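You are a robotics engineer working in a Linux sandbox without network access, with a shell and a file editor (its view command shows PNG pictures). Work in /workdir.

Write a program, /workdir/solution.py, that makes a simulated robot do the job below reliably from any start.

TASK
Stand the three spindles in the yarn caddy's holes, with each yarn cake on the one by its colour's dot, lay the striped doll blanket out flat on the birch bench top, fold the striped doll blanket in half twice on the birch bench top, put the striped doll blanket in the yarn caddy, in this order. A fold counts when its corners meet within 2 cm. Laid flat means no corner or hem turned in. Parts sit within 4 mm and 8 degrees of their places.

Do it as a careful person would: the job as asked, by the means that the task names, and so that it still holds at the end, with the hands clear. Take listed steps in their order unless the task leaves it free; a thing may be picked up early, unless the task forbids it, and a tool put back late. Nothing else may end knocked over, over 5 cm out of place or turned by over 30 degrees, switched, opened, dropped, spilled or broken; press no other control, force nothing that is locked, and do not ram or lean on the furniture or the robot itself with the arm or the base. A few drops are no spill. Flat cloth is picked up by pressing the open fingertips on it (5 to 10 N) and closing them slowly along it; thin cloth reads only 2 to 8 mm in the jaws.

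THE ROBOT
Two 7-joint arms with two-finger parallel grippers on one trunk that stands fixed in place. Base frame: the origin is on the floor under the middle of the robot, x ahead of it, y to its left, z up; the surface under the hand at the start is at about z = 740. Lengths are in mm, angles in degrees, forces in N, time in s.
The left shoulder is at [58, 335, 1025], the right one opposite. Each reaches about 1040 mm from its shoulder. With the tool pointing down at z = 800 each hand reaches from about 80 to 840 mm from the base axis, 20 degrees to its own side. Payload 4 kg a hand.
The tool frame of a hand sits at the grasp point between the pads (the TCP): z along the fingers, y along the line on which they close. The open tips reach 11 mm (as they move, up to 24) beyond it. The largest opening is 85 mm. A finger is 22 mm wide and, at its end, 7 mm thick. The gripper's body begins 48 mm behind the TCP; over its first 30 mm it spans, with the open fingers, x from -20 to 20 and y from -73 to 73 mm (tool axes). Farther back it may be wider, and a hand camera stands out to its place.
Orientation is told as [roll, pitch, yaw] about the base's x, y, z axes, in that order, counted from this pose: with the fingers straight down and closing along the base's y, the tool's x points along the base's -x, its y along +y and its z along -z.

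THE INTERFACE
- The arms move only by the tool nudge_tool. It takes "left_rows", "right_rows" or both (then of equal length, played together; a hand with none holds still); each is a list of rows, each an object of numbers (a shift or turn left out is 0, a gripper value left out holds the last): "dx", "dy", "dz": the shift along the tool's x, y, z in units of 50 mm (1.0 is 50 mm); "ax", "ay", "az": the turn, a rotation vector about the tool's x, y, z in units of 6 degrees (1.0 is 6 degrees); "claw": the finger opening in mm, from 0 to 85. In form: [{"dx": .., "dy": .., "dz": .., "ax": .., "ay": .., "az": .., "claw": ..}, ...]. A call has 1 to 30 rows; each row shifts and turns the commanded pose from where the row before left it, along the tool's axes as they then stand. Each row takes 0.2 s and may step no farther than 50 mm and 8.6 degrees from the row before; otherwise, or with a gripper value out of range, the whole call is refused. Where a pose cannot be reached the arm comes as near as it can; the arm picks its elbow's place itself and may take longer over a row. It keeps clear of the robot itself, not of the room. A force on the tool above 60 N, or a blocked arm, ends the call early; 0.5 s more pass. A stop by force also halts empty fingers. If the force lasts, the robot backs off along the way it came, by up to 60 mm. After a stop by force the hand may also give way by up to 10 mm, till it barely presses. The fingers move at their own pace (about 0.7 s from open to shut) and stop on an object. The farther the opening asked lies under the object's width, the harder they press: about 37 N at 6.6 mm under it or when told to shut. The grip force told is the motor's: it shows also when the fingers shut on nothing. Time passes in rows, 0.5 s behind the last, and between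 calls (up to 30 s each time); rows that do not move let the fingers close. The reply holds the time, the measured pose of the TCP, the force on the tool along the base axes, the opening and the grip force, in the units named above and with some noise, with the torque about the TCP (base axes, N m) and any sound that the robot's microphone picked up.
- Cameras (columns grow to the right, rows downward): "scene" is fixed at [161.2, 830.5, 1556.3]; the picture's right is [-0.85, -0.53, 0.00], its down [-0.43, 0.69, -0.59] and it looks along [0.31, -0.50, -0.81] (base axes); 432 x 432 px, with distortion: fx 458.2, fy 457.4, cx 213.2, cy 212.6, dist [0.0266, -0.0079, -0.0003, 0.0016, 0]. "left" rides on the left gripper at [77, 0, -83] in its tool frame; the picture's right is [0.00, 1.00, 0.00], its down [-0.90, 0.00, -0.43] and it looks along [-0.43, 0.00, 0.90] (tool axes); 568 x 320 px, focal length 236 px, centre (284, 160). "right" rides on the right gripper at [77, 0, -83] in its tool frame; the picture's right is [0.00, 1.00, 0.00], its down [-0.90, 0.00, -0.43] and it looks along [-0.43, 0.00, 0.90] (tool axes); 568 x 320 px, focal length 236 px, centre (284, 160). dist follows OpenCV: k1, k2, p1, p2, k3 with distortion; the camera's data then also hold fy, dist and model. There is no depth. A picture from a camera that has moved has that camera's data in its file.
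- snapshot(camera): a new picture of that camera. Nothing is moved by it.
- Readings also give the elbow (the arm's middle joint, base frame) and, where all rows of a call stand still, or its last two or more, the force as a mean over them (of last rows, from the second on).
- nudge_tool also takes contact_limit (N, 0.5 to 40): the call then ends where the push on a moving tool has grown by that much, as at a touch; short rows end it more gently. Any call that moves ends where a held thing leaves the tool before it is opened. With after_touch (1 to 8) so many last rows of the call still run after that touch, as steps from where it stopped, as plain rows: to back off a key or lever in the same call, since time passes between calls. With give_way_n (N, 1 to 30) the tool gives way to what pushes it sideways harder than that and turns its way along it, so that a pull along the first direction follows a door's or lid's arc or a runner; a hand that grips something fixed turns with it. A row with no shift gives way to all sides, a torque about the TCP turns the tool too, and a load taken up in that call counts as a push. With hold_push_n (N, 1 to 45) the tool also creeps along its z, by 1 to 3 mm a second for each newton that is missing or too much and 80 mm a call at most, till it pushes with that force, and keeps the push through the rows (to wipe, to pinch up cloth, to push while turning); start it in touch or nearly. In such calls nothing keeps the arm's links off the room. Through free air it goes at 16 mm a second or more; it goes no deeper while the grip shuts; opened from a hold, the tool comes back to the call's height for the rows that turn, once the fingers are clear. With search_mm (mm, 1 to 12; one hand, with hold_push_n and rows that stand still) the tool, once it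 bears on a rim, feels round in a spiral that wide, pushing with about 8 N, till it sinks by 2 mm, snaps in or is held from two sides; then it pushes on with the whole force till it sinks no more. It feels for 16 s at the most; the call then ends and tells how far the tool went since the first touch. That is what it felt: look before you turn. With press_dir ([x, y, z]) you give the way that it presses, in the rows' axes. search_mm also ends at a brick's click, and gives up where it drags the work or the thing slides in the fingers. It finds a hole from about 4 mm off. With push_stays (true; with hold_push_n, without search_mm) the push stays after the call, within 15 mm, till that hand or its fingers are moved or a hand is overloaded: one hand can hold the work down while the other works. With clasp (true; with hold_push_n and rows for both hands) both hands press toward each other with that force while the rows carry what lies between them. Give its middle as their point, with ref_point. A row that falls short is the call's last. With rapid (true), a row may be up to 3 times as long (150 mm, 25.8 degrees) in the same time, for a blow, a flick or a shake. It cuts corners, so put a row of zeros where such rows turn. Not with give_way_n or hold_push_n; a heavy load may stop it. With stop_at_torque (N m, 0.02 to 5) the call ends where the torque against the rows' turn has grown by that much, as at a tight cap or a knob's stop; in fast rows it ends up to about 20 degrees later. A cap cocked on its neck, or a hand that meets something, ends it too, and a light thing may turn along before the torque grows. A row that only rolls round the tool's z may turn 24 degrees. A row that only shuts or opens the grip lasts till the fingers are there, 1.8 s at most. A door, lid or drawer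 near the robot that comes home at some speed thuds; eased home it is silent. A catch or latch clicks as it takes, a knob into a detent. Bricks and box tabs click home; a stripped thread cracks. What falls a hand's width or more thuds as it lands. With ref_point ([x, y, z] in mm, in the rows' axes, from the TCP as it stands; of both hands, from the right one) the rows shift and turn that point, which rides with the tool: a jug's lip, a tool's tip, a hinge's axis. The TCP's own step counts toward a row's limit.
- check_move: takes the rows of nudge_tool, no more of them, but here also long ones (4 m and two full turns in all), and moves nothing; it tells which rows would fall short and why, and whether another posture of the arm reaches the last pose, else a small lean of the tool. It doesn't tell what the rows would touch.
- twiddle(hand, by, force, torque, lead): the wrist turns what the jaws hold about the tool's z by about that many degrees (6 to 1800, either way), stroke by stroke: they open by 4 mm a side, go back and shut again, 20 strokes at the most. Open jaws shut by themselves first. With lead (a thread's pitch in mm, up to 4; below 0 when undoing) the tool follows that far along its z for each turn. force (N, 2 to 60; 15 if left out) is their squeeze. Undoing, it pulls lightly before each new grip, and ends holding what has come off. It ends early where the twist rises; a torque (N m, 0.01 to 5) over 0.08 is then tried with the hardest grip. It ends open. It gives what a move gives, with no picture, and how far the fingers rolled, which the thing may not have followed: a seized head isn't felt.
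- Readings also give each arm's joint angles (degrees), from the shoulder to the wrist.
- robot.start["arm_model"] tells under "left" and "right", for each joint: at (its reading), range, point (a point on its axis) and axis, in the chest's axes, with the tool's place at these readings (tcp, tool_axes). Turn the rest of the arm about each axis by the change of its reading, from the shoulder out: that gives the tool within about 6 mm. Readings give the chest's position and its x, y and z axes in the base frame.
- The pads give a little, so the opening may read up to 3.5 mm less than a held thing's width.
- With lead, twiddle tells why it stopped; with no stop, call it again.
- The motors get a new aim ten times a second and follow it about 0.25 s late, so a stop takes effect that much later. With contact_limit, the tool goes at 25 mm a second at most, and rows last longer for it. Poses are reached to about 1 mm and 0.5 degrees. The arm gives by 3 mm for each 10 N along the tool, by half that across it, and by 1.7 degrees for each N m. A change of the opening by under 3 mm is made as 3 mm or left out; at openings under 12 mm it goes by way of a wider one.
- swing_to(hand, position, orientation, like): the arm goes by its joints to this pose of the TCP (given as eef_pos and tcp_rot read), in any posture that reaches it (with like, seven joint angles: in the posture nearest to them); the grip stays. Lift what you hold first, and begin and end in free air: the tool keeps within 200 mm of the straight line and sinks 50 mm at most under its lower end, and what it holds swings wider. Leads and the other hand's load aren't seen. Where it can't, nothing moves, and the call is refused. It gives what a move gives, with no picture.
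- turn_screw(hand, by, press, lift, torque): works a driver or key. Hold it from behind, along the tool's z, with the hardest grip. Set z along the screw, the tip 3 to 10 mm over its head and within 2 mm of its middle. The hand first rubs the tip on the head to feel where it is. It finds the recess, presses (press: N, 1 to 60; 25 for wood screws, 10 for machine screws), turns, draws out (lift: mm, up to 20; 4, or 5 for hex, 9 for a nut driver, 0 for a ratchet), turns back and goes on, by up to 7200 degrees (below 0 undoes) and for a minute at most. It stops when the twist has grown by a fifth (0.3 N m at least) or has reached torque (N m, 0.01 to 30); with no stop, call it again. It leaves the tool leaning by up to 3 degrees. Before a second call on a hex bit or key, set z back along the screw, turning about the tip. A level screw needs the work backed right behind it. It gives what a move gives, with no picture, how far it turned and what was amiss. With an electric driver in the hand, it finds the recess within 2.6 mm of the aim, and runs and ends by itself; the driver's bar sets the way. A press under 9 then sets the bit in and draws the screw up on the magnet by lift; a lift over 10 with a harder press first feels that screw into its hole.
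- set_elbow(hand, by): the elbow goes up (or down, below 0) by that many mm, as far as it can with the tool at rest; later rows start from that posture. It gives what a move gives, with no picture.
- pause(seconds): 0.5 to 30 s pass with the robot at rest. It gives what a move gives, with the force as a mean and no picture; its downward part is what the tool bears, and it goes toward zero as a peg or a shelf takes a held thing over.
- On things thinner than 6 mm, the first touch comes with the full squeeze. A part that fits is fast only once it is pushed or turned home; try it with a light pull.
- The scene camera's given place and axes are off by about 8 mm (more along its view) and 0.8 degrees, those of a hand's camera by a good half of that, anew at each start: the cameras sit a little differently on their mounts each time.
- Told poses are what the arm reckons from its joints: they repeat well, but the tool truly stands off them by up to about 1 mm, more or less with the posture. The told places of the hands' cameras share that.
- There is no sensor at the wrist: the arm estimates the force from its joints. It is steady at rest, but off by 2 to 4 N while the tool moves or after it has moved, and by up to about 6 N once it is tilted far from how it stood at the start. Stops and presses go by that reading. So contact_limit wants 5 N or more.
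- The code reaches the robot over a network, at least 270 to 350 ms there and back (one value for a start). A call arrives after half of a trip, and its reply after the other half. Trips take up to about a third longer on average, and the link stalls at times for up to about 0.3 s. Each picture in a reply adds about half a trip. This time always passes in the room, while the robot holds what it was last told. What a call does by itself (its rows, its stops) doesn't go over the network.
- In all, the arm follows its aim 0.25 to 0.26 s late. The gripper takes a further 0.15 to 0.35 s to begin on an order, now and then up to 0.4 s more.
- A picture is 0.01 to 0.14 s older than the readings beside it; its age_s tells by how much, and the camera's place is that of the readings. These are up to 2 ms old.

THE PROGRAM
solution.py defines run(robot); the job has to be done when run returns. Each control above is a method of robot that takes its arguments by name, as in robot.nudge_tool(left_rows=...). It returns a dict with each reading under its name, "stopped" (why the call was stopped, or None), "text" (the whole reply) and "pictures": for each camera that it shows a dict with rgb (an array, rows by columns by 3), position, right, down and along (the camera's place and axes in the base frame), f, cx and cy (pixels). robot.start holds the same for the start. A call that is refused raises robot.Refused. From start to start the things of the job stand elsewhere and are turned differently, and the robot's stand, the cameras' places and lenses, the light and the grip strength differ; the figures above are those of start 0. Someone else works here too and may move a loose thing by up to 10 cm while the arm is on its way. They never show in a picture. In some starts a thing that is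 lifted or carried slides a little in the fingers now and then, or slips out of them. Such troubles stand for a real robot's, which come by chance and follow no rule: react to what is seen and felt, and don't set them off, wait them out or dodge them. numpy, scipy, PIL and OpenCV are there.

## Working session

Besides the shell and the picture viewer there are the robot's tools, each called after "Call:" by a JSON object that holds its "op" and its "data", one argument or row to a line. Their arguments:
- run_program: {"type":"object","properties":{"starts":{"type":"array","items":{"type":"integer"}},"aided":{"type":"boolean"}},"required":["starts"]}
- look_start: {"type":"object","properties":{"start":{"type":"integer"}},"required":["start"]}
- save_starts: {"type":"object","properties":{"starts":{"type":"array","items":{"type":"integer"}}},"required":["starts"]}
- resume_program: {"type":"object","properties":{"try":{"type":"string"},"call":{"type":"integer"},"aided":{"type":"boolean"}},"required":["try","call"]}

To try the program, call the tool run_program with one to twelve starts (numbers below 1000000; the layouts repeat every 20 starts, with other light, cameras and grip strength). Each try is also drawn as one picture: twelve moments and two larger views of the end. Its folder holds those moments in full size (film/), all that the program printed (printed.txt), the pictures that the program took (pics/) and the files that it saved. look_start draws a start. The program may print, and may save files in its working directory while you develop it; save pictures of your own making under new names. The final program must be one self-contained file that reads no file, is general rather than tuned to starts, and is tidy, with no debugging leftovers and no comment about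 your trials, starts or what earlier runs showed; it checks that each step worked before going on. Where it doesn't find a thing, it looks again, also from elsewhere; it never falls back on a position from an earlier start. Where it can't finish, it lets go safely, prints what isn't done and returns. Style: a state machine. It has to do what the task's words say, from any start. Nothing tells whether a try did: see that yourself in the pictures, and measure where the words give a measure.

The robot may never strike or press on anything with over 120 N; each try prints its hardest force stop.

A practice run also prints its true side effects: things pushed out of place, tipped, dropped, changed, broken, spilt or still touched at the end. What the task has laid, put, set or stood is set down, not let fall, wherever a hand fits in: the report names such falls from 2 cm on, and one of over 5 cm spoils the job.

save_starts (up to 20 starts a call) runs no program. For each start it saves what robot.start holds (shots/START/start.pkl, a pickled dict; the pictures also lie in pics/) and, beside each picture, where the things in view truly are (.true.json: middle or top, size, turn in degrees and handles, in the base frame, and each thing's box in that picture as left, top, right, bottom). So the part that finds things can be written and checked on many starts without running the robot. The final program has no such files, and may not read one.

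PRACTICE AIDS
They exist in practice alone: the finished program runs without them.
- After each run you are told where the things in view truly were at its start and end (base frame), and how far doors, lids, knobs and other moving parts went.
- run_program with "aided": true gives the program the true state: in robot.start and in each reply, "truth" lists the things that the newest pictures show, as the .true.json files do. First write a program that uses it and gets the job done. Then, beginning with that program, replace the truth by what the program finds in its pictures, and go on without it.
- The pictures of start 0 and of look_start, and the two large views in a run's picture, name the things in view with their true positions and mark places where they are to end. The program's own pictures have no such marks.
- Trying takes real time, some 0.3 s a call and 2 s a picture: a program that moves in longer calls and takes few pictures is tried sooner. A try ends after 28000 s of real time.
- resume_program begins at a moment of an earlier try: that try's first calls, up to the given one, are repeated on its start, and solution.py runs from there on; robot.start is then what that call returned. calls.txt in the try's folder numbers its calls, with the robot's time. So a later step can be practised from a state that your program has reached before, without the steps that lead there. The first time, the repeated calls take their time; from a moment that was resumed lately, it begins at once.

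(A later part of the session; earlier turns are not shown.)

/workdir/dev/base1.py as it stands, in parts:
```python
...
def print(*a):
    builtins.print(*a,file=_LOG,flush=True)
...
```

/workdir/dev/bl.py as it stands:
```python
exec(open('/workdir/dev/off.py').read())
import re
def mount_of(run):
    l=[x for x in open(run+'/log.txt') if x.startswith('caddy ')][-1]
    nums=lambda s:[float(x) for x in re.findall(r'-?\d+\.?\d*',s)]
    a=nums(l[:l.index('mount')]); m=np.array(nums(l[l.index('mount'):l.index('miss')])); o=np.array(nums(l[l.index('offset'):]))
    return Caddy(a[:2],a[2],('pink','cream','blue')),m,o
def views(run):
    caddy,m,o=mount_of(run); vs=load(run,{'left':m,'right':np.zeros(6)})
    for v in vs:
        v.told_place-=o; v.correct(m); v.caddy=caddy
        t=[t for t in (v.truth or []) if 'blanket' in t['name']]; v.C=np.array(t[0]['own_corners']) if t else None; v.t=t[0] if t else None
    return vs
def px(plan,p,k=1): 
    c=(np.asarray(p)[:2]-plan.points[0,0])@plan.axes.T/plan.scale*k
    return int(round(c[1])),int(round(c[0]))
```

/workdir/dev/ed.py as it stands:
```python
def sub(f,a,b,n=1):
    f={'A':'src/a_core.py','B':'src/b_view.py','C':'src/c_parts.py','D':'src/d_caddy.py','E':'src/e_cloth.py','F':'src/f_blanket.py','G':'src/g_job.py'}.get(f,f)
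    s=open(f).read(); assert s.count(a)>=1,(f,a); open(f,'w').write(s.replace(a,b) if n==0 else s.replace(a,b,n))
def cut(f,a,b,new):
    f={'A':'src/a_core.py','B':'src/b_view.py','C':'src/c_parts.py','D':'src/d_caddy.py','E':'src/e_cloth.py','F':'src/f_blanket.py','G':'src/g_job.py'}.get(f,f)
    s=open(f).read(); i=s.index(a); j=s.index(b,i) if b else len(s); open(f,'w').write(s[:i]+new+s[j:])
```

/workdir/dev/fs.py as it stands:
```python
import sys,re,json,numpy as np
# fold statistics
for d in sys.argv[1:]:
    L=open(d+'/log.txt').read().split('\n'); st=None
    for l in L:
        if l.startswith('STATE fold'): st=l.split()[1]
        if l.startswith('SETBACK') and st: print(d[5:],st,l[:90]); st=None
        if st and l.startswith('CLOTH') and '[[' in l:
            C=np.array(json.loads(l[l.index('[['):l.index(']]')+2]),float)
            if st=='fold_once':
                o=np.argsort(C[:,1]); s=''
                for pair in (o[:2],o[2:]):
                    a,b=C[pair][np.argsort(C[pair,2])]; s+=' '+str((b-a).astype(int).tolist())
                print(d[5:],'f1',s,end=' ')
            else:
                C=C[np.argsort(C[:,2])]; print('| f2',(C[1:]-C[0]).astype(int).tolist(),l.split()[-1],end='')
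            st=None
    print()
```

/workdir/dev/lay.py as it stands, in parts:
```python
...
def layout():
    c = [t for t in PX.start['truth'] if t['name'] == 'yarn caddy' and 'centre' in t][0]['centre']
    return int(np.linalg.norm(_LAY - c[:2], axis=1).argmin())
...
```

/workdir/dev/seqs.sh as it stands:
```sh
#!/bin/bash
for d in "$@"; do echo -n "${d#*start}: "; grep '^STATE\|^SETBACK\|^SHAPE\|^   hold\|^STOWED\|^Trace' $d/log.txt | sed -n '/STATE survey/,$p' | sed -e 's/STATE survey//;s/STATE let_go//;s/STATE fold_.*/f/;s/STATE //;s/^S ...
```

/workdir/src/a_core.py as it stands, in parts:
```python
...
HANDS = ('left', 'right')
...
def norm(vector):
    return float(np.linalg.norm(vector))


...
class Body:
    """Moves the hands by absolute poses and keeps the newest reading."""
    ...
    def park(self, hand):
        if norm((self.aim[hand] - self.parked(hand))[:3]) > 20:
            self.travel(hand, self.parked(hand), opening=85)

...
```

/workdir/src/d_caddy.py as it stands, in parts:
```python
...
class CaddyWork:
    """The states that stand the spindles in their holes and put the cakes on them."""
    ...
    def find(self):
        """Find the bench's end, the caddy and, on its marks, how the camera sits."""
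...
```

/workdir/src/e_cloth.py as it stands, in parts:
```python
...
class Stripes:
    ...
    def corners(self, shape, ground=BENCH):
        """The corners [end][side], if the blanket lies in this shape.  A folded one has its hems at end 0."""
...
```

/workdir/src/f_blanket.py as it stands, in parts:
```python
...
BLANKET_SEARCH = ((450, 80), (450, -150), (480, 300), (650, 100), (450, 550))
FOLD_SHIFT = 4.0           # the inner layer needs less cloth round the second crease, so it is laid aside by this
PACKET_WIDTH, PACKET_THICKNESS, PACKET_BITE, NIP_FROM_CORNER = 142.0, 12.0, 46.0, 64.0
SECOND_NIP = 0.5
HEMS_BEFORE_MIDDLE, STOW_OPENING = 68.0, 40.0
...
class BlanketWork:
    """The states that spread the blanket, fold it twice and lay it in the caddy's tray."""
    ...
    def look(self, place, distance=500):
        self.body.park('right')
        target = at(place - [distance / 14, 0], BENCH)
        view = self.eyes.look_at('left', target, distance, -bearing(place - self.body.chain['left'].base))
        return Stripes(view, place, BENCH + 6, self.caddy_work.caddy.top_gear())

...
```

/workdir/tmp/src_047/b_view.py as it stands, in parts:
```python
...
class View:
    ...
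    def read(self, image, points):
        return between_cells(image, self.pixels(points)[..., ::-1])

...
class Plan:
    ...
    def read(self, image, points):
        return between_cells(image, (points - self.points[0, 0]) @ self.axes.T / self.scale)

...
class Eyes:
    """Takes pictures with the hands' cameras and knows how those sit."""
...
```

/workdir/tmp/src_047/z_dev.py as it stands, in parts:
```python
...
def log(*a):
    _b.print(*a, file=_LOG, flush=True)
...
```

```bash
cd /workdir && cat dev/r5.py; cat dev/ex.sh; cat dev/mk.sh; cat dev/final.sh; ls; ls dev; ls -d */0* | tail -30
```

```text
STARTS = [0, 1, 2, 3, 4, 5, 6, 7, 8, 11, 13, 17]
FOLDS = [(0.5, 0), (0.5, 22), (0.36, 0)]
STOWS = [(64, 46), (48, 46), (48, 38), (34, 44)]
SWEEP = 0
_fold = BlanketWork.fold
def fold(self, nips, ends, way, flick):
    if len(nips) == 2: return _fold(self, nips, ends, way, flick)
    nip, end = nips[0], ends[0]; back_dir = unit(nip.edge - end); inward = -left_of(back_dir)
    if inward @ (self.corners[1, 0] - self.corners[0, 0]) < 0: inward = -inward
    ways = [nip.carrying(at(end + back * back_dir - SWEEP * s * inward, BENCH + h), nip.heading, t) for (back, h, t), s in zip(way, (0, .3, .7, 1, .7, 0))]
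    if not self.can_carry(nips, {'left': ways}): return False
    self.eyes.look('left'); C0 = corners('pre'); o = np.argsort(C0[:, :2] @ back_dir); r = o[:2][np.argsort(C0[o[:2], 2])]; l = o[2:][np.argsort(-C0[o[2:], 2])]; self.order = order = np.r_[r, l]
    def tr(tag):
        self.eyes.look('left'); C = corners(tag)
        if C is not None: log('TR', tag, np.c_[(C[order, :2] - C0[order[0], :2]) @ np.array([back_dir, inward]).T, C[order, 2] - 740].round().astype(int).tolist())
    self.pinch(nips); self.way_down = {'left': [ways[2], ways[0], nip.pose(27, 21)]}
    self.body.go('left', *ways[:4], pace=25); tr('91')
    self.body.go('left', ways[4], pace=25); tr('56')
    self.body.go('left', ways[5], pace=25); tr('26')
    self.release(60, np.zeros(2))
    return True
BlanketWork.fold = fold
def run(robot):
    global PACKET_BITE, NIP_FROM_CORNER, SECOND_NIP, SWEEP
    body = Body(robot); eyes = Eyes(body); work = CaddyWork(body, eyes); bw = BlanketWork(body, eyes, work)
    k = STARTS.index(layout())
    SECOND_NIP, SWEEP = FOLDS[k % len(FOLDS)]; NIP_FROM_CORNER, PACKET_BITE = STOWS[k % len(STOWS)]
    kind = '%d/%d' % (NIP_FROM_CORNER, PACKET_BITE); log('KIND', SECOND_NIP, SWEEP, kind)
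    body.park('right'); work.find()
    state = bw.survey; n = 0
    while state != bw.stow and n < 22:
        log('STATE', state.__name__); n += 1
        try: state = state()
        except Setback as e:
            log('SETBACK', e); state = bw.let_go
    if state != bw.stow: return
    order = bw.order; c = bw.corners
    for j in range(2):
        inward = unit(c[1].sum(0) - c[0].sum(0)); corner = min(c[0], key=lambda corner: corner @ left_of(inward))
        def rel(tag):
            C = corners(tag); R = np.c_[(C[order, :2] - corner) @ np.array([left_of(inward), inward]).T, C[order, 2] - 740]
            D = np.linalg.norm(R[:, None] - R[None], axis=2); D2 = np.linalg.norm(R[:, None, :2] - R[None, :, :2], axis=2)
            log('REL', kind, tag, R.round().astype(int).tolist(), '%.0f/%.0f' % (D.max(), D2.max()))
        rel('before')
        try:
            take = max((bw.packet_nip(corner, inward, 1, -t, BENCH) for t in (0, 6, 11)), key=lambda t: min(body.chain['left'].ease(t.pose(t.bite, 0)), 14) - abs(t.tilt) / 2); d = PACKET_BITE - 46
            bw.shape = CRUMPLED; bw.pinch([take])
            body.go('left', *take.along([(a + d, b) for a, b in LIFT_WAY]), pace=25)
            way = take.along([(a + d, b) for a, b in STOW_WAY])
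            body.travel('left', pose([460, 330, 1010], 0, way[0][4], way[0][5]), CARRY_HEIGHT, pace=25)
            body.travel('left', way[0], CARRY_HEIGHT, pace=25)
            eyes.look('left'); rel('carried')
            body.go('left', *way[1:], pace=25); bw.way_down = {}
            body.grip(STOW_OPENING, 'left')
            body.go('left', *[np.r_[stop, 50] for stop in take.along(LEAVE_WAY)], pace=25)
        except Setback as e:
            log('SETBACK', e); bw.let_go()
        bw.stripes = bw.look(bw.place); bw.stripes.rough = None; bw.stripes.corners(QUARTERED); rel('after')
        c = bw.stripes.rough
        if c is None: break
        bw.place = c.mean((0, 1))
#!/bin/bash
for d in "$@"; do dev/seqs.sh $d | cut -c1-160 | tr '\n' ' '; grep -h '^KIND' $d/log.txt; python3 dev/fs.py $d | tr -d ',' | sed -E 's/[0-9]+_start[0-9]+//g' | cut -c1-${W:-260}; grep -h "${P:-^TR\|^REL}" $d/log.txt | grep -v 'carried' | tr -d ',' | sed -e 's/REL [^ ]* //' -e 's/\[\[/[/;s/\]\]/]/' | tr '\n' ' ' | sed 's/before/\n   B/g;s/after/->/g;s/TR 91/\n   91/g;s/TR //g' | tail -n +2; echo; done
cat src/[a-w]_*.py dev/lay.py dev/$1 src/z_dev.py > solution.py; python3 -m py_compile solution.py
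#!/bin/bash
cd /workdir; cat src/[a-w]_*.py | grep -v '#DBG$' > solution.py; python3 -m py_compile solution.py; grep -n 'log(\|corners(' solution.py | grep -v 'np.log\|def corners\|\.corners(' 
__pycache__
dev
pics
runs
shots
solution.py
src
start0
tmp
armdata.py
base0.py
base1.py
bl.py
brief.sh
cl.py
cv.py
e2.py
e3.py
e4.py
e5.py
e6.py
e7.py
ed.py
ex.sh
f1.py
final.sh
fs.py
fv.py
g1.py
g2.py
kin.py
last.sh
lastpic.py
lay.py
lg.sh
mk.sh
mont.py
mont2.py
off.py
pics.py
pk.py
plan.py
plan2.py
plan3.py
plan4.py
plan5.py
plan6.py
q.sh
q3.py
r0.py
r1.py
r2.py
r3.py
r4.py
r5.py
r6.py
r7.py
r8.py
r9.py
rec.py
rep.sh
seq.py
seqs.sh
sl.sh
st.py
stack.py
sv.py
two.py
runs/046_start207
runs/046_start208
runs/046_start211
runs/046_start213
runs/046_start217
runs/047_start220
runs/047_start221
runs/047_start222
runs/047_start223
runs/047_start224
runs/047_start225
runs/047_start226
runs/047_start227
runs/047_start228
runs/047_start229
runs/047_start230
runs/047_start231
runs/048_start240
runs/048_start241
runs/048_start242
runs/048_start243
runs/048_start244
runs/048_start245
runs/048_start246
runs/048_start247
runs/048_start248
runs/048_start251
runs/048_start253
runs/048_start257
shots/0
```

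```bash
cd /workdir && cat dev/f1.py; cat dev/lay.py | cut -c1-260; grep -n -A28 'STATE fold_once' runs/048_start243/log.txt | cut -c1-220 | head -50
```

```text
import sys,re,json,numpy as np
def C(l): return np.array(json.loads(l[l.index('[['):l.index(']]')+2]),float)
for d in sys.argv[1:]:
    L=open(d+'/log.txt').read().split('\n'); st=None
    for l in L:
        if l.startswith('CLOTH  [['): last=C(l)
        if l.startswith('SHAPE 1'): seen=C(l); before=last
        if l.startswith('STATE fold_once'): st=[]
        elif st is not None:
            m=re.match(r'   #\d+ nudge (\w) .* F \[(.*?)\] o ([\d.]+) (\d+)',l)
            if m: st.append((m.group(1),float(m.group(3)),int(m.group(4)),float(m.group(2).split()[-1])))
            if l.startswith('STATE spread') or l.startswith('SETBACK'): st=None
            elif l.startswith('CLOTH  [['):
                o=np.argsort(last[:,1]); s=''
                for pair,h in ((o[:2],'r'),(o[2:],'l')):
                    a,b=pair[np.argsort(last[pair,2])]
                    err=[(seen[np.linalg.norm(seen-before[k,:2],axis=1).argmin()]-before[k,:2])[0] for k in (a,b)]
                    oo=[(x[1],x[2],x[3]) for x in st if x[0]==h and x[1]<12]
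                    s+=' | %s off %4d %4d  seen near %2d far %2d z %d %d moved %d open %s'%(h,*(last[b]-last[a])[:2],*err,before[a,2]-740,before[b,2]-740,(last[a]-before[a])[0],'%.1f %dN %.1f'%(oo[0][0],oo[0][2],oo[-1][0]) if oo else '')
                print(d[5:8]+d[14:],s); st=None
_LAY = np.array([[402.0, 552.0], [523.0, 506.0], [507.0, 618.0], [451.0, 430.0], [543.0, 541.0], [446.0, 404.0], [443.0, 621.0], [497.0, 607.0], [487.0, 428.0], [346.0, 404.0], [477.0, 448.0], [390.0, 425.0], [385.0, 526.0], [484.0, 517.0], [458.0, 474.0], [49
def layout():
    c = [t for t in PX.start['truth'] if t['name'] == 'yarn caddy' and 'centre' in t][0]['centre']
    return int(np.linalg.norm(_LAY - c[:2], axis=1).argmin())
def corners(tag=''):
    t = truth('striped doll blanket')
    if not t:
        log('CLOTH', tag, 'unseen'); return None
    t = t[0]; C = np.array(t['own_corners'])
    D = np.linalg.norm(C[:, None] - C[None], axis=2); D2 = np.linalg.norm(C[:, None, :2] - C[None, :, :2], axis=2)
    log('CLOTH', tag, C.astype(int).tolist(), 'open', t['lies_open'], 'top', t['top_z'], 'spread %.1f/%.1f' % (D.max(), D2.max()))
    return C
def variant():
    import os
    for k in range(100):
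        try:
            os.rename('/workdir/tmp/q/%02d' % k, '/workdir/tmp/q/done%02d' % k)
        except OSError:
            continue
        text = open('/workdir/tmp/q/done%02d' % k).read(); log('VARIANT', text.strip()); print('VARIANT', text.strip()); exec(text, globals()); return
    print('no variant')
def resumed(robot, origin, angle, mount, offset, shape, place):
    body = Body(robot); eyes = Eyes(body); cw = CaddyWork(body, eyes); bw = BlanketWork(body, eyes, cw)
    cw.caddy = Caddy(origin, angle, ('pink', 'cream', 'blue')); cw.spindle_in = [True] * 3; cw.cake_on = [True] * 3
    eyes.mount['left'] = np.array(mount); eyes.offset = np.array(offset); bw.shape = shape; bw.place = np.array(place, float)
    return body, eyes, cw, bw
def stack(tag):
    C = corners(tag); C = C[np.argsort(C[:, 2])]; log('STACK', tag, (C[1:] - C[0]).astype(int).tolist())
    D = C[:, None] - C[None]; print('STACK', tag, (C[1:] - C[0]).astype(int).tolist(), '%.0f/%.0f' % (np.linalg.norm(D, axis=2).max(), np.linalg.norm(D[..., :2], axis=2).max()))
55:STATE fold_once
56-   trail 1
57-   #32 nudge l [666.9 168.8 861.7  90.    0.1  -0.2] F [-0.1  0.1 -0.9] o 42.5 0 q [  13   52   -3   58    3   69 -106] t91/293  
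58-   #33 nudge r [666.6 -77.4 861.3  89.9   0.2   0.3] F [ 1.   0.7 -0.6] o 42.5 0 q [23 57  1 48 -1 75 68] t96/301  
59-   #34 snap left
60-   moved? 23806 25381 0
61-   #35 nudge l [667.2 168.8 787.6  90.    0.1  -0.3] F [ 0.5  0.6 -0.7] o 42.5 0 q [  14   57   -3   62    3   60 -106] t98/307  
62-   #35 nudge r [666.3 -76.9 786.6  89.9   0.2   0.3] F [0.3 0.7 0.6] o 42.5 0 q [23 62  2 52 -3 66 69] t98/307  
63-   #36 nudge l [667.7 169.  765.4  90.   -0.   -0.3] F [-1.2  0.7  3.2] o 42.8 1 q [  14   59   -2   63    3   58 -106] t100/314  
64-   #36 nudge r [666.9 -77.  765.2  89.9   0.2   0.4] F [-0.1  1.   3.6] o 42.8 1 q [23 63  2 53 -3 64 69] t100/314  
65-   #37 nudge l [649.8 169.  768.3  90.1   0.1  -0.4] F [0.  1.  3.9] o 4.3 23 q [  14   57   -2   68    2   55 -107] t102/340  
66-   #37 nudge r [649.5 -76.8 767.3  90.    0.1  -0.1] F [1.1 0.3 4.1] o 6.1 7 q [24 61  2 59 -2 61 68] t102/340  
67-   #38 nudge l [649.8 169.1 768.3  90.1   0.1  -0.4] F [0.  1.  3.8] o 4.3 24 q [  14   57   -2   68    2   55 -107] t103/362  
68-   #38 nudge r [649.5 -76.8 767.3  90.    0.1  -0.1] F [1.2 0.3 4.1] o 6.1 7 q [24 61  2 59 -2 61 68] t103/362  
69-   pinch 0 [('left', 4.3), ('right', 6.1)]
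70-   #39 nudge l [398.3 165.4 787.6  90.2  -0.    0.1] F [-0.1  0.1 -0.2] o 4.3 24 q [  23   34   -4  119    4   28 -120] t109/410  
71-   #39 nudge r [400.3 -82.5 787.8  90.   -0.    0.1] F [-0.4  1.5  1.2] o 4.0 24 q [ 36  37   0 111  -1  33  55] t109/410  
72-   #40 nudge l [373.7 164.6 787.5  90.2   0.1  -0.2] F [-0.4 -0.1 -1.6] o 59.8 0 q [  26   32   -3  123    4   25 -122] t111/426  
73-   #40 nudge r [375.7 -82.4 787.7  89.9  -0.    0.2] F [0.8 0.7 0.8] o 60.5 0 q [ 38  35   0 114  -1  31  53] t111/426  
74-   #41 nudge l [373.4 165.6 867.3  90.2   0.   -0.3] F [ 0.4  0.  -0.5] o 59.8 0 q [  23   21   -5  119    3   40 -121] t112/429  
75-   #41 nudge r [376.1 -82.6 868.5  89.9   0.1   0.1] F [ 0.7 -0.6 -0.5] o 60.5 0 q [ 38  26   0 110   0  44  52] t112/429  
76-STATE survey
77-   #42 nudge r [ 329.7 -330.5 1079.5   -0.3   -0.1    0.2] F [1.1 0.3 0.7] o 85.3 0 q [ 20  -6  19 106   2  80  -2] t116/435  
78-   #43 nudge l [ 305.7   37.3 1128.2    4.5   25.2    0. ] F [ 0.3  1.6 -2.3] o 85.3 0 q [ 45   2 -26  94  26  77 -79] t120/445  
79-   #44 snap left
80-survey [427.7  42.6] True [279]
81-CLOTH  [[349, -90, 743], [356, 188, 746], [393, 180, 755], [412, -95, 754]] open 0.48 top 768.0 spread 288.6/288.5
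82-   shape 2 across [155.5 151.3 167.2] along [277.8 284.  287.9] cut [ 2.7  1.3 13.8  4.1] filled 0.75 back 5546
83-STATE spread
--
175:STATE fold_once
176-   trail 1
177-   #89 nudge l [675.2 171.2 863.5  82.9   0.2  -0.2] F [ 0.5  0.8 -0.8] o 42.5 0 q [ 14  53  -1  56   1  71 -98] t235/933  
178-   #90 nudge r [642.  -76.3 861.5  82.8  -0.1   0.2] F [-0.2 -0.2  0.3] o 42.5 0 q [20 54 -7 55  6 71 56] t239/939  
179-   #91 snap left
180-   moved? 23246 25037 0
181-   #92 nudge l [675.2 171.4 788.8  82.8   0.2  -0.3] F [ 0.4  1.1 -1.3] o 42.5 0 q [ 14  58   0  60   1  62 -98] t241/943  
182-   #92 nudge r [641.8 -76.1 787.5  82.7  -0.    0.1] F [-0.5  0.9 -0.3] o 42.5 0 q [20 59 -7 60  7 62 56] t241/943  
183-   #93 nudge l [675.9 171.5 765.9  82.8   0.2  -0.3] F [0.3 1.  1.1] o 42.5 0 q [ 14  60   0  61   1  59 -98] t243/948  
184-   #93 nudge r [642.2 -75.7 765.2  82.7   0.1   0.2] F [-0.3  0.2  4.6] o 42.8 1 q [20 60 -7 60  7 60 55] t243/948  
185-   #94 nudge l [657.9 173.6 767.7  82.8   0.3  -0.3] F [0.4 1.5 2.5] o 4.0 24 q [ 15  58   0  66   1  56 -98] t245/968  
186-   #94 nudge r [625.  -73.8 767.2  82.7   0.1   0.2] F [ 2.1 -0.2  2.4] o 4.0 24 q [21 58 -7 65  7 58 54] t245/968  
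187-   #95 nudge l [657.9 173.6 767.6  82.8   0.3  -0.3] F [0.4 1.4 2.9] o 4.0 24 q [ 15  58   0  66   1  56 -98] t246/977  
188-   #95 nudge r [624.9 -73.8 767.2  82.8   0.1   0.3] F [ 1.9 -0.3  2.8] o 4.0 24 q [21 58 -7 64  7 58 54] t246/977  
189-   pinch 0 [('left', 4.0), ('right', 4.0)]
190-   #96 nudge l [406.7 200.  787.8  82.8   0.3  -0.3] F [ 0.  -0.1 -1. ] o 4.0 24 q [  20   33   -2  120    3   26 -106] t251/1021  
191-   #96 nudge r [372.5 -50.4 788.3  82.8   0.1   0.5] F [0.  1.9 0.9] o 4.0 24 q [ 36  37  -7 110   7  33  35] t251/1021  
192-   #97 nudge l [382.1 202.4 788.4  82.9   0.2  -0.3] F [ 1.1  0.9 -1.2] o 60.5 0 q [  21   31   -1  125    2   24 -107] t253/1035  
193-   #97 nudge r [348.7 -47.7 789.4  82.7  -0.1   0.4] F [0.  0.6 1.3] o 60.5 0 q [ 39  36  -7 113   7  32  32] t253/1035  
194-   #98 nudge l [381.5 202.9 868.   82.8   0.2  -0.4] F [ 0.2  0.9 -1.3] o 60.5 0 q [  21   20   -1  120    1   39 -106] t254/1037  
```

```bash
cd /workdir && python3 dev/f1.py runs/02[6-9]* runs/03* runs/04* 2>/dev/null | sed -e 's/seen near/sn/g;s/ far / /g;s/moved/mv/g' | awk '{$1=$1};1' | cut -c1-150
```

```text
026100 | r off 1 -2 sn 0 1 z 3 3 mv 2 open 5.2 2N 4.9 | l off 2 -5 sn 2 2 z 6 3 mv 2 open 3.8 4N 3.8
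026101 | r off -13 -5 sn 0 2 z 3 3 mv 4 open 5.9 3N 4.4 | l off -23 -10 sn -1 -2 z 3 3 mv 6 open 5.5 2N 5.2
026101 | r off 5 -2 sn 1 2 z 5 3 mv 2 open 2.2 3N 2.2 | l off -2 -8 sn 0 -2 z 3 3 mv 3 open 5.5 6N 5.2
026102 | r off 4 -7 sn 1 2 z 3 7 mv 4 open 2.4 3N 2.4 | l off -15 -12 sn 0 2 z 3 3 mv 4 open 5.2 3N 4.8
026103 | r off 4 -2 sn 1 2 z 3 3 mv 2 open 3.2 4N 2.9 | l off -1 -7 sn 1 2 z 3 3 mv 4 open 4.7 4N 4.7
026104 | r off 0 -2 sn 0 4 z 3 3 mv 4 open 4.9 5N 4.9 | l off -6 -8 sn 3 2 z 3 3 mv 3 open 5.2 3N 5.2
026105 | r off -2 -4 sn -1 -2 z 3 3 mv 3 open 4.9 3N 4.9 | l off -13 -8 sn 1 4 z 6 3 mv 1 open 5.7 2N 5.7
026106 | r off -1 -9 sn -1 -2 z 3 3 mv 0 open 4.8 0N 4.8 | l off 2 0 sn 2 3 z 8 3 mv 0 open 5.2 3N 5.2
026107 | r off 0 -7 sn -3 -4 z 3 3 mv 1 open 5.2 5N 4.8 | l off -15 -11 sn 1 0 z 6 3 mv 3 open 5.2 3N 5.2
026108 | r off 2 -4 sn -1 -3 z 3 3 mv 2 open 3.9 2N 3.9 | l off -2 -7 sn 1 0 z 6 3 mv 5 open 5.6 6N 5.6
026110 | r off -1 -7 sn -1 3 z 3 3 mv -1 open 5.0 2N 5.0 | l off -4 -5 sn 1 3 z 7 4 mv 1 open 5.0 2N 5.0
```

```bash
cd /workdir && ls runs/048_start243 runs/048_start243/film runs/048_start243/pics | head -70; cat dev/fv.py
```

```text
runs/048_start243:
calls.txt
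film
film.png
log.txt
pics
printed.txt
shots.pkl
solution.py

runs/048_start243/film:
00_0s.png
01_19s.png
02_51s.png
03_68s.png
04_86s.png
05_116s.png
06_142s.png
07_184s.png
08_218s.png
09_258s.png
10_321s.png
11_369s.png

runs/048_start243/pics:
000_left.json
000_left.png
000_right.json
000_right.png
000_scene.json
000_scene.png
005_left.json
005_left.png
008_left.json
008_left.png
010_left.json
010_left.png
015_left.json
015_left.png
018_left.json
018_left.png
021_left.json
021_left.png
023_left.json
023_left.png
043_left.json
043_left.png
048_left.json
048_left.png
061_left.json
061_left.png
083_left.json
083_left.png
085_left.json
085_left.png
116_left.json
116_left.png
119_left.json
119_left.png
131_left.json
131_left.png
132_left.json
132_left.png
134_left.json
134_left.png
141_left.json
141_left.png
143_left.json
143_left.png
145_left.json
exec(open('/workdir/dev/bl.py').read())
# usage: fv.py STATE run[:k]...  views after the k-th time of a state
ims=[]
for a in sys.argv[2:]:
    r,*k=a.split(':'); k=int(k[0]) if k else 0
    run='/workdir/runs/'+r; vs={v.n:v for v in views(run)}; st=None; got=[]
    for l in open(run+'/log.txt'):
        m=re.match(r'   #(\d+) snap',l)
        if m: last=int(m.group(1))
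        if l.startswith('STATE') and 'survey' not in l: st=l.split()[1]
        if l.startswith('survey') and st==sys.argv[1]: got.append((last,[float(x) for x in re.findall(r'-?\d+\.?\d*',l[:l.index(']')])])); st=None
    n,c=got[k]; v=vs[n]
    p=Plan(v,np.array(c),752,175,1.0); im=p.rgb.astype(np.uint8).copy()
    for j,q in enumerate(v.C): cv2.circle(im,px(p,v.on_level(v.pixels(q),752)),2,(0,255,0) if j<2 else (0,0,0),-1)
    im=im[::-1,::-1].copy(); cv2.putText(im,a[9:]+' #%d'%n,(3,12),0,.45,(255,255,255)); ims.append(im)
tile(ims,cols=4)
```

```bash
cd /workdir && sed -i "s/if l.startswith('CLOTH  \[\['): last=C(l)/if l.startswith('CLOTH') and '[[' in l: last=C(l)/; s/elif l.startswith('CLOTH  \[\['):/elif l.startswith('CLOTH') and '[[' in l:/" dev/f1.py; for d in runs/02[7-9]* runs/03* runs/04*; do python3 dev/f1.py $d 2>/dev/null; done | sed -e 's/seen near/sn/g;s/ far / /g;s/moved/mv/g' | awk '{$1=$1};1' | sed -E 's/sn -?[0-9]+ -?[0-9]+ //g; s/ open//g; s/ off//g' | cut -c1-150; python3 dev/fv.py fold_once 048_start243:0 048_start244:0 048_start246:0 048_start246:1 048_start246:2 048_start244:1 048_start240:0 048_start241:0; cat dev/bl.py | head -40
```

```text
036121 | r 3 -8 z 7 3 mv 2 4.1 4N 4.1 | l -9 -10 z 3 3 mv 4 4.1 4N 4.1
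036121 | r 3 -7 z 4 3 mv 1 6.5 10N 4.4 | l -16 -14 z 3 4 mv 3 6.1 3N 5.4
036122 | r 3 -6 z 4 3 mv 4 5.1 2N 5.1 | l -7 -6 z 3 3 mv 1 5.5 5N 5.1
036123 | r -3 -6 z 3 5 mv 8 4.8 5N 4.4 | l -8 -10 z 3 8 mv 9 5.2 4N 2.4
036123 | r 1 -7 z 3 3 mv 3 5.2 6N 4.8 | l -8 -12 z 3 5 mv 3 2.4 4N 2.4
036124 | r -2 -9 z 3 3 mv 3 4.0 6N 4.0 | l -10 -13 z 5 3 mv 1 5.2 2N 4.4
036124 | r 6 -11 z 3 4 mv 4 6.4 3N 2.9 | l -11 -13 z 3 10 mv 4 6.8 4N 2.9
036125 | r 1 -10 z 3 3 mv 3 5.7 4N 4.8 | l -15 -15 z 5 3 mv 3 5.2 2N 4.8
036125 | r 3 -13 z 3 3 mv 2 4.0 6N 4.0 | l -17 -18 z 6 3 mv 2 4.0 4N 4.0
036126 | r -2 -9 z 3 3 mv 0 6.0 2N 5.2 | l -1 -7 z 8 7 mv 2 6.0 4N 6.0
036129 | r 1 -9 z 3 3 mv 3 4.1 2N 4.1 | l -16 -12 z 5 3 mv 2 5.2 3N 5.2
036129 | r 3 -12 z 3 3 mv 1 4.1 2N 4.1 | l -10 -15 z 3 5 mv 5 5.2 3N 5.2
036131 | r 2 -3 z 3 3 mv 0 5.7 3N 5.2 | l -13 -9 z 6 3 mv 3 6.3 4N 6.1
036131 | r -1 -9 z 8 3 mv 1 6.1 3N 5.2 | l -9 -8 z 3 3 mv 4 6.3 6N 5.7
036132 | r 4 -9 z 3 3 mv 4 5.1 4N 5.1 | l -12 -12 z 3 3 mv 6 5.1 4N 5.1
036137 | r 2 -8 z 3 3 mv 3 5.3 3N 4.8 | l -10 -10 z 4 3 mv 4 5.5 1N 5.3
046200 | r -1 0 z 3 3 mv 2 3.9 2N 3.9 | l -1 -4 z 6 4 mv 0 6.5 3N 6.0
046202 | r 0 -3 z 3 3 mv 2 5.2 5N 4.8 | l 0 -6 z 6 3 mv 4 4.8 4N 4.8
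046203 | r 3 -5 z 3 3 mv 3 4.3 2N 4.1 | l -14 -7 z 6 3 mv 2 5.1 3N 5.1
046205 | r 2 -7 z 3 3 mv 1 5.3 3N 5.3 | l -10 -8 z 3 3 mv 4 5.3 5N 5.3
046206 | r -1 4 z 3 3 mv 4 5.2 3N 4.7 | l -2 -6 z 3 4 mv 2 4.4 5N 3.9
046208 | r 2 -4 z 4 3 mv 3 4.3 3N 3.9 | l -2 -4 z 3 3 mv 3 5.1 5N 5.1
046211 | r 2 -7 z 3 3 mv 3 4.9 3N 4.9 | l -14 -10 z 6 3 mv 3 4.9 0N 4.9
046217 | r -2 -11 z 3 3 mv 2 4.4 6N 4.1 | l -13 -12 z 5 3 mv 2 4.4 3N 4.1
047220 | r 0 -1 z 3 3 mv 1 5.2 2N 4.8 | l -1 -4 z 9 3 mv 0 6.0 2N 4.4
047220 | r 2 -7 z 4 3 mv 0 5.6 4N 5.2 | l -5 -8 z 14 3 mv -1 5.2 3N 4.8
047221 | r 3 2 z 3 3 mv 0 5.1 3N 4.9 | l -2 -2 z 3 3 mv 3 5.7 3N 5.1
047222 | r 0 -4 z 3 3 mv 1 4.0 4N 4.0 | l 0 -5 z 5 3 mv 2 5.5 3N 5.5
047222 | r 3 4 z 3 6 mv 3 4.8 3N 2.5 | l 6 2 z 3 5 mv 2 3.5 2N 3.5
047222 | r 1 4 z 3 3 mv 4 5.5 2N 5.2 | l 1 -2 z 3 3 mv 1 4.5 1N 4.5
047222 | r 81 -3 z 5 3 mv 2 4.8 4N 4.5 | l 67 -7 z 3 3 mv 3 4.8 1N 4.8
047222 | r 1 -4 z 3 3 mv 1 4.0 5N 4.0 | l -7 -6 z 3 4 mv 3 4.8 3N 4.8
047223 | r -1 -8 z 4 3 mv 2 6.8 6N 6.1 | l -13 -10 z 3 6 mv 7 4.3 2N 4.3
047224 | r 1 -2 z 3 3 mv 5 5.2 6N 4.7 | l -7 -7 z 6 5 mv 3 3.9 5N 3.9
047225 | r 68 1 z 3 3 mv 3 4.0 3N 4.0 | l 64 -7 z 3 3 mv 1 6.0 6N 6.0
047225 | r 87 -2 z 3 5 mv 3 5.2 6N 2.8 | l 63 -4 z 3 3 mv 3 4.8 4N 4.8
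047225 | r 5 -7 z 3 3 mv 2 6.0 7N 3.6 | l -5 -9 z 3 3 mv 2 3.6 1N 3.6
047226 | r 2 -5 z 4 3 mv 3 5.9 3N 5.6 | l -11 -8 z 3 3 mv 4 5.6 4N 5.6
047227 | r 2 -5 z 3 3 mv 4 5.2 3N 5.2 | l -5 -8 z 4 4 mv 4 6.5 3N 4.5
047228 | r 71 -4 z 3 3 mv 3 4.3 6N 3.6 | l 76 -5 z 6 3 mv 3 4.7 7N 4.3
047228 | r 0 -1 z 3 3 mv 4 5.8 4N 4.7 | l -1 -5 z 3 6 mv 4 2.9 8N 2.5
047230 | r -1 -10 z 3 3 mv -1 5.2 3N 5.2 | l -22 -15 z 6 3 mv 6 6.5 4N 4.3
047230 | r 7 -9 z 3 3 mv 3 5.6 2N 5.2 | l -11 -16 z 3 4 mv 2 4.9 4N 4.0
047230 | r -1 -11 z 3 3 mv 5 4.0 3N 4.0 | l -15 -15 z 3 3 mv 4 6.5 3N 5.9
047230 | r 6 -11 z 3 3 mv 4 5.6 4N 5.6 | l -12 -14 z 3 3 mv 3 4.0 4N 4.0
047230 | r 8 -9 z 3 3 mv 2 4.0 4N 3.6 | l -8 -12 z 3 3 mv 4 4.3 4N 4.0
047231 | r 1 -3 z 3 3 mv 5 5.3 3N 5.3 | l -1 -6 z 5 3 mv 3 5.3 4N 4.8
048240 | r 3 -4 z 3 3 mv 5 6.1 5N 4.3 | l -10 -10 z 3 3 mv 4 5.8 2N 5.0
048241 | r 3 3 z 3 3 mv 5 5.1 7N 4.8 | l -2 -4 z 3 3 mv 5 5.1 4N 5.1
048242 | r -2 -4 z 3 3 mv 2 4.0 1N 3.6 | l 1 -3 z 3 3 mv 2 5.2 2N 4.8
048243 | r 63 -5 z 3 3 mv 1 6.1 4N 4.0 | l 37 -8 z 6 3 mv 9 4.3 3N 4.3
048243 | r -2 -2 z 4 3 mv 2 4.0 2N 4.0 | l -11 -8 z 5 3 mv 0 4.0 2N 4.0
048244 | r 56 3 z 3 3 mv 5 4.7 3N 4.3 | l 33 -3 z 3 3 mv 4 5.0 4N 4.7
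048244 | r -24 -3 z 3 3 mv 10 4.0 2N 4.0 | l -20 -7 z 4 3 mv 8 4.7 1N 4.7
048245 | r -1 -2 z 3 3 mv 3 5.6 2N 5.2 | l -6 -5 z 3 3 mv 3 5.6 3N 5.6
048246 | r 46 -6 z 3 3 mv 4 5.6 3N 5.3 | l 50 -10 z 3 3 mv 4 5.6 3N 5.6
048246 | r -21 0 z 3 3 mv 7 4.3 2N 4.3 | l 26 7 z 3 3 mv -361 5.3 1N 5.3
048246 | r -18 -2 z 3 3 mv 8 5.9 3N 5.9 | l 25 7 z 3 3 mv -357 5.3 1N 4.7
048247 | r 3 -3 z 5 3 mv 3 5.7 4N 5.2 | l -7 -5 z 3 3 mv 3 4.8 3N 4.8
048248 | r 2 0 z 9 3 mv 3 3.8 3N 3.8 | l -2 -5 z 3 3 mv 4 4.8 2N 3.8
048251 | r 2 -3 z 3 3 mv 0 5.1 3N 4.8 | l -1 -5 z 5 3 mv 3 4.8 4N 4.5
048253 | r 2 -6 z 3 3 mv 0 5.6 2N 5.2 | l -4 -9 z 4 3 mv 3 5.2 2N 4.8
048257 | r 0 -3 z 3 3 mv -2 5.2 3N 4.8 | l -1 -7 z 6 3 mv 3 5.2 2N 5.2
exec(open('/workdir/dev/off.py').read())
import re
def mount_of(run):
    l=[x for x in open(run+'/log.txt') if x.startswith('caddy ')][-1]
    nums=lambda s:[float(x) for x in re.findall(r'-?\d+\.?\d*',s)]
    a=nums(l[:l.index('mount')]); m=np.array(nums(l[l.index('mount'):l.index('miss')])); o=np.array(nums(l[l.index('offset'):]))
    return Caddy(a[:2],a[2],('pink','cream','blue')),m,o
def views(run):
    caddy,m,o=mount_of(run); vs=load(run,{'left':m,'right':np.zeros(6)})
    for v in vs:
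        v.told_place-=o; v.correct(m); v.caddy=caddy
        t=[t for t in (v.truth or []) if 'blanket' in t['name']]; v.C=np.array(t[0]['own_corners']) if t else None; v.t=t[0] if t else None
    return vs
def px(plan,p,k=1): 
    c=(np.asarray(p)[:2]-plan.points[0,0])@plan.axes.T/plan.scale*k
    return int(round(c[1])),int(round(c[0]))
```

```bash
cd /workdir && grep -n 'def tile' -A8 dev/off.py; ls -t tmp/*.png | head -3
```

```text
15:def tile(ims,out='/workdir/tmp/m.png',cols=4,h=None):
16-    ims=[np.clip(i,0,255).astype(np.uint8) for i in ims]
17-    ims=[np.dstack([i]*3) if i.ndim==2 else i for i in ims]
18-    if h: ims=[cv2.resize(i,(int(i.shape[1]*h/i.shape[0]),h),interpolation=cv2.INTER_AREA if h<i.shape[0] else cv2.INTER_LINEAR) for i in ims]
19-    H=max(i.shape[0] for i in ims); W=max(i.shape[1] for i in ims); R=-(-len(ims)//cols)
20-    M=np.zeros((R*H,cols*W,3),np.uint8)
21-    for k,i in enumerate(ims): M[k//cols*H:k//cols*H+i.shape[0],k%cols*W:k%cols*W+i.shape[1]]=i
22-    cv2.imwrite(out,M[...,::-1])
tmp/m.png
tmp/a.png
tmp/mB.png
```

View /workdir/tmp/m.png

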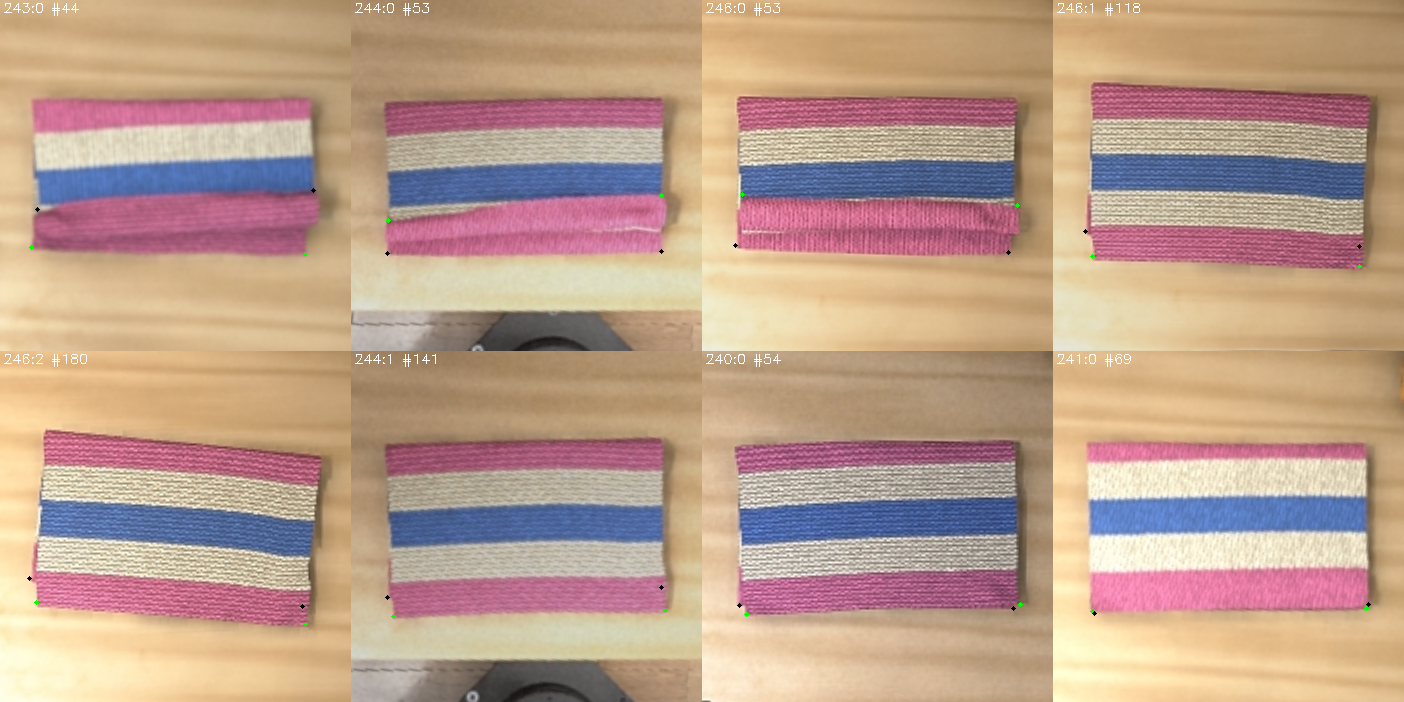

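```bash
cd /workdir && for n in $(seq -f '%03g' 10 48); do d=$(ls -d runs/${n}_* | head -1); echo -n "$n($(ls -d runs/${n}_* | wc -l)) "; grep -h 'FOLD_WAY *=\|^FOLD1\|def fold1\|def fold_once\|^def fold' $d/solution.py | grep -v SECOND | cut -c1-150 | tr '\n' ' '; echo; done | uniq -f1; grep -h VARIANT runs/*/log.txt | cut -c1-200 | head -30
```

```text
010(1) 
023(12) FIRST_FOLD_WAY = ((297, 56), (247, 116), (172, 141), (107, 121), (61, 71), (47, 41), (44, 24))     def fold_once(self): 
025(12) FIRST_FOLD_WAY = ((297, 56), (247, 116), (172, 141), (107, 121), (66, 71), (52, 41), (49, 24))     def fold_once(self): 
026(12) FIRST_FOLD_WAY = ((297, 56), (247, 116), (172, 141), (107, 121), (66, 71), (53, 41), (51, 24))     def fold_once(self): 
046(12) FIRST_FOLD_WAY = ((297, 56, 0), (247, 116, 8), (172, 141, 16), (107, 121, 20), (68, 71, 16), (56, 41, 8), (54, 24, 0))     def fold_once(self): 
047(12) FIRST_FOLD_WAY = ((297, 56, 0), (247, 116, 5), (172, 141, 10), (109, 121, 12), (72, 71, 9), (61, 41, 4), (59, 24, 0))     def fold_once(self): 
048(12) FIRST_FOLD_WAY = ((297, 56, 0), (247, 116, 0), (172, 141, 0), (105, 121, 0), (66, 71, 0), (54, 41, 0), (52, 24, 0))     def fold_once(self): def fold(self, nips, ends, way, flick): 
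VARIANT 0 shift 0 hold 25 shake False
VARIANT 12 shift 0 hold 0 shake True
VARIANT 14 shift 4 hold 25 shake True
VARIANT 15 shift 7 hold -15 shake True
VARIANT 17 shift 10 hold 10 shake True
VARIANT 3 shift 4 hold 0 shake False
VARIANT 4 shift 7 hold 10 shake False
VARIANT 9 shift 10 hold -15 shake False
VARIANT diag46
VARIANT sidemid
VARIANT diag58
VARIANT hemmid
VARIANT side40
VARIANT hem35
VARIANT SECOND_NIP=0.5
VARIANT SECOND_NIP=0.5
VARIANT SECOND_NIP=0.3
VARIANT STEPS=False
VARIANT STEPS=True
VARIANT LEANS=(0,15,35,45,45,40); LIFT=15; OPEN=50; AWAY=50
VARIANT LEANS=(0,15,35,45,25,0)
VARIANT LEANS=(0,8,16,18,12,0)
VARIANT WAY=((236,60),(200,105),(138,124),(78,106),(40,62),(32,26))
```

```bash
cd /workdir && cat > dev/f1b.py <<'E'
import sys,re,json,numpy as np
def C(l): return np.array(json.loads(l[l.index('[['):l.index(']]')+2]),float)
rows=[]
for d in sys.argv[1:]:
    L=open(d+'/log.txt').read().split('\n'); st=None; last=None
    for l in L:
        if l.startswith('CLOTH') and '[[' in l: last=C(l)
        if l.startswith('STATE fold_once'): st=1; before=last
        elif l.startswith('STATE spread') or l.startswith('SETBACK'): st=None
        elif st and l.startswith('   shape 2'):
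            ac=[float(x) for x in re.findall(r'[\d.]+',l[l.index('across'):l.index('along')])]
            o=np.argsort(before[:,0]); near,far=o[:2],o[2:]
            near=near[np.argsort(before[near,1])]; far=far[np.argsort(before[far,1])]
            u=before[near,:2].mean(0)-before[far,:2].mean(0); u/=np.linalg.norm(u); v=np.array([u[1],-u[0]])
            D=last[far,:2]-last[near,:2]
            rows.append((d[5:8]+d[14:],*(D@u),*(D@v),*ac,np.linalg.norm(D,axis=1).max())); st=None
for r in sorted(rows,key=lambda r:r[7]): 
    if r[7]>float(__import__('os').environ.get('M',0)): print('%s over %4.0f %4.0f side %3.0f %3.0f across %5.1f %5.1f %5.1f  D %.0f'%r)
E
M=167.5 python3 dev/f1b.py runs/026* runs/036* runs/04[678]*; python3 dev/f1b.py runs/026* runs/036* runs/04[678]* | wc -l
```

```text
046208 over   -2    2 side  -4  -4 across 165.0 165.9 167.9  D 4
047225 over  -68  -64 side  -1  -9 across 165.6 154.2 168.1  D 68
047220 over   -0    1 side  -1  -4 across 164.6 165.1 168.3  D 4
026106 over    0   -2 side  -9   0 across 165.1 164.9 168.6  D 9
047228 over  -71  -76 side  -5  -6 across 164.6 164.3 168.8  D 76
046202 over   -0   -0 side  -3  -6 across 165.2 166.4 169.0  D 6
047228 over    0    1 side  -1  -5 across 164.5 166.5 169.0  D 5
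046200 over    1    1 side  -0  -4 across 164.3 167.3 169.2  D 4
048242 over    2   -1 side  -4  -3 across 164.7 167.3 169.3  D 4
036123 over    3    8 side  -6 -10 across 167.0 167.8 169.5  D 13
026100 over   -1   -2 side  -2  -5 across 165.5 166.7 169.8  D 5
047222 over   -1    7 side  -4  -6 across 164.1 168.2 169.8  D 9
047222 over   -1   -1 side   4  -2 across 165.9 167.5 170.0  D 4
026101 over   -5    2 side  -2  -8 across 165.0 165.0 170.2  D 8
048248 over   -2    2 side   0  -5 across 165.1 167.0 170.4  D 5
036123 over   -1    8 side  -7 -12 across 164.7 168.0 170.5  D 14
047222 over   -3   -6 side   4   2 across 168.4 165.6 170.5  D 6
026103 over   -4    1 side  -2  -7 across 166.0 167.4 170.7  D 7
036126 over    1    0 side  -9  -7 across 167.2 169.0 170.7  D 9
048241 over   -3    2 side   3  -4 across 165.9 169.4 170.7  D 4
048251 over   -2    1 side  -3  -5 across 165.3 168.9 170.7  D 5
026108 over   -2    2 side  -4  -7 across 166.2 168.5 170.8  D 7
048257 over   -0    1 side  -3  -7 across 164.4 169.9 170.9  D 7
026110 over    0    4 side  -7  -5 across 164.4 169.0 171.0  D 7
047220 over   -1    6 side  -7  -7 across 163.7 168.5 171.0  D 9
036124 over    2    9 side  -9 -14 across 165.0 170.0 171.1  D 16
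047224 over   -1    7 side  -2  -7 across 164.1 168.0 171.1  D 10
047230 over   -0   13 side -11 -17 across 165.4 169.7 171.2  D 21
047222 over   -0   -0 side  -4  -5 across 164.9 167.3 171.4  D 5
026104 over    0    6 side  -2  -8 across 165.4 168.4 171.5  D 10
047225 over   -5    5 side  -7  -9 across 165.0 169.0 171.5  D 10
036125 over   -1   15 side -10 -15 across 165.4 169.3 171.6  D 21
036131 over    1    9 side  -9  -8 across 165.1 168.0 171.6  D 12
046217 over    2   13 side -11 -12 across 167.4 170.1 171.6  D 18
047223 over    1   12 side  -8 -11 across 169.0 168.2 171.7  D 16
036122 over   -4    6 side  -6  -7 across 165.5 168.9 171.8  D 9
048245 over    1    6 side  -2  -5 across 166.1 169.9 171.9  D 8
048253 over   -2    4 side  -6  -9 across 165.3 170.1 171.9  D 10
036125 over   -2   18 side -13 -17 across 164.0 170.8 172.0  D 25
048247 over   -3    7 side  -3  -5 across 165.7 168.5 172.0  D 9
046205 over   -2    9 side  -7  -9 across 165.7 169.4 172.2  D 13
046206 over    1    2 side   4  -6 across 167.2 169.2 172.2  D 6
047227 over   -2    5 side  -5  -8 across 164.9 167.6 172.2  D 9
036124 over   -6   11 side -11 -13 across 163.6 170.2 172.4  D 17
026107 over    0   15 side  -7 -10 across 166.3 169.1 172.5  D 19
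036121 over   -3    9 side  -8 -10 across 165.2 168.9 172.5  D 13
047225 over  -87  -63 side  -1  -3 across 165.3 165.0 172.5  D 87
036137 over   -2   10 side  -8 -10 across 166.8 171.5 172.6  D 14
026105 over    2   12 side  -4  -9 across 168.6 170.7 172.8  D 15
048243 over    2   10 side  -2  -9 across 168.7 168.0 173.0  D 14
047226 over   -2   11 side  -5  -8 across 165.7 171.5 173.1  D 14
036132 over   -4   12 side  -9 -11 across 165.8 171.4 173.2  D 17
046203 over   -3   14 side  -5  -8 across 165.6 170.5 173.2  D 16
046211 over   -2   14 side  -7 -10 across 166.0 170.3 173.2  D 17
047231 over   -1    1 side  -3  -6 across 165.9 170.5 173.2  D 6
036131 over   -2   12 side  -3 -10 across 164.2 171.0 173.6  D 16
047222 over  -81  -67 side   1  -4 across 166.1 167.0 173.6  D 81
036121 over   -2   17 side  -7 -13 across 165.6 170.3 173.7  D 21
048244 over   24   20 side  -3  -7 across 172.9 172.5 173.7  D 24
036129 over   -2   12 side -12 -14 across 165.1 170.7 173.8  D 18
047230 over   -8    8 side  -9 -12 across 166.2 169.3 174.0  D 14
026101 over   13   23 side  -5 -11 across 168.1 173.0 174.1  D 25
048240 over   -3   10 side  -4 -10 across 167.2 169.5 174.1  D 14
036129 over   -1   16 side  -9 -12 across 165.3 172.2 174.4  D 20
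026102 over   -4   15 side  -7 -12 across 166.3 171.4 174.7  D 19
047230 over    1   22 side -10 -15 across 168.3 173.1 175.2  D 27
047230 over   -7   12 side  -9 -16 across 166.2 168.2 175.2  D 19
047230 over   -6   12 side -11 -14 across 166.5 169.6 175.2  D 18
048246 over   21   25 side  -1  -9 across 173.4 176.1 178.3  D 27
048246 over   18   24 side  -4 -10 across 171.5 178.1 179.2  D 26
74
```

```bash
cd /workdir && cat > dev/r6.py <<'E'
WAYS = {'B': ((297,56),(247,110),(172,133),(107,113),(68,66),(52,40),(47,24)),
        'C': ((297,50),(247,100),(172,122),(110,103),(70,60),(50,36),(43,24)),
        'D': ((297,46),(247,88),(172,105),(115,88),(75,52),(52,32),(40,24))}
_release = BlanketWork.release
def release(self, opening, aside):
    if opening == 60:
        self.eyes.look('left'); C = corners('held')
        if C is not None:
            log('FLAP', [(lambda k: (C[k] - self.body.aim[h][:3] + [0, 0, 24]).round().astype(int).tolist())(np.linalg.norm(C - self.body.aim[h][:3], axis=1).argmin()) for h in HANDS])
    _release(self, opening, aside)
BlanketWork.release = release
def run(robot):
    global FIRST_FOLD_WAY
    body = Body(robot); eyes = Eyes(body); work = CaddyWork(body, eyes); bw = BlanketWork(body, eyes, work)
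    k = layout(); names = list(WAYS)
    body.park('right'); work.find()
    state = bw.survey; n = folds = 0
    while n < 26:
        if state == bw.fold_twice: state = bw.spread
        if folds == 3 and state != bw.survey: break
        if state == bw.fold_once:
            name = names[(k + folds) % len(names)]; folds += 1; log('KIND', name)
            FIRST_FOLD_WAY = [(*p, 0) for p in WAYS[name]]
        log('STATE', state.__name__); n += 1
        try: state = state()
        except Setback as e:
            log('SETBACK', e); state = bw.let_go
E
python3 - <<'E'
exec(open('dev/ed.py').read())
sub('F','FOLD_SHIFT = 4.0 ','FOLD_SHIFT = 5.0 ')
sub('F','SECOND_NIP = 0.5','SECOND_NIP = 0.36')
E
sh dev/mk.sh r6.py
```

```text
(no output)
```

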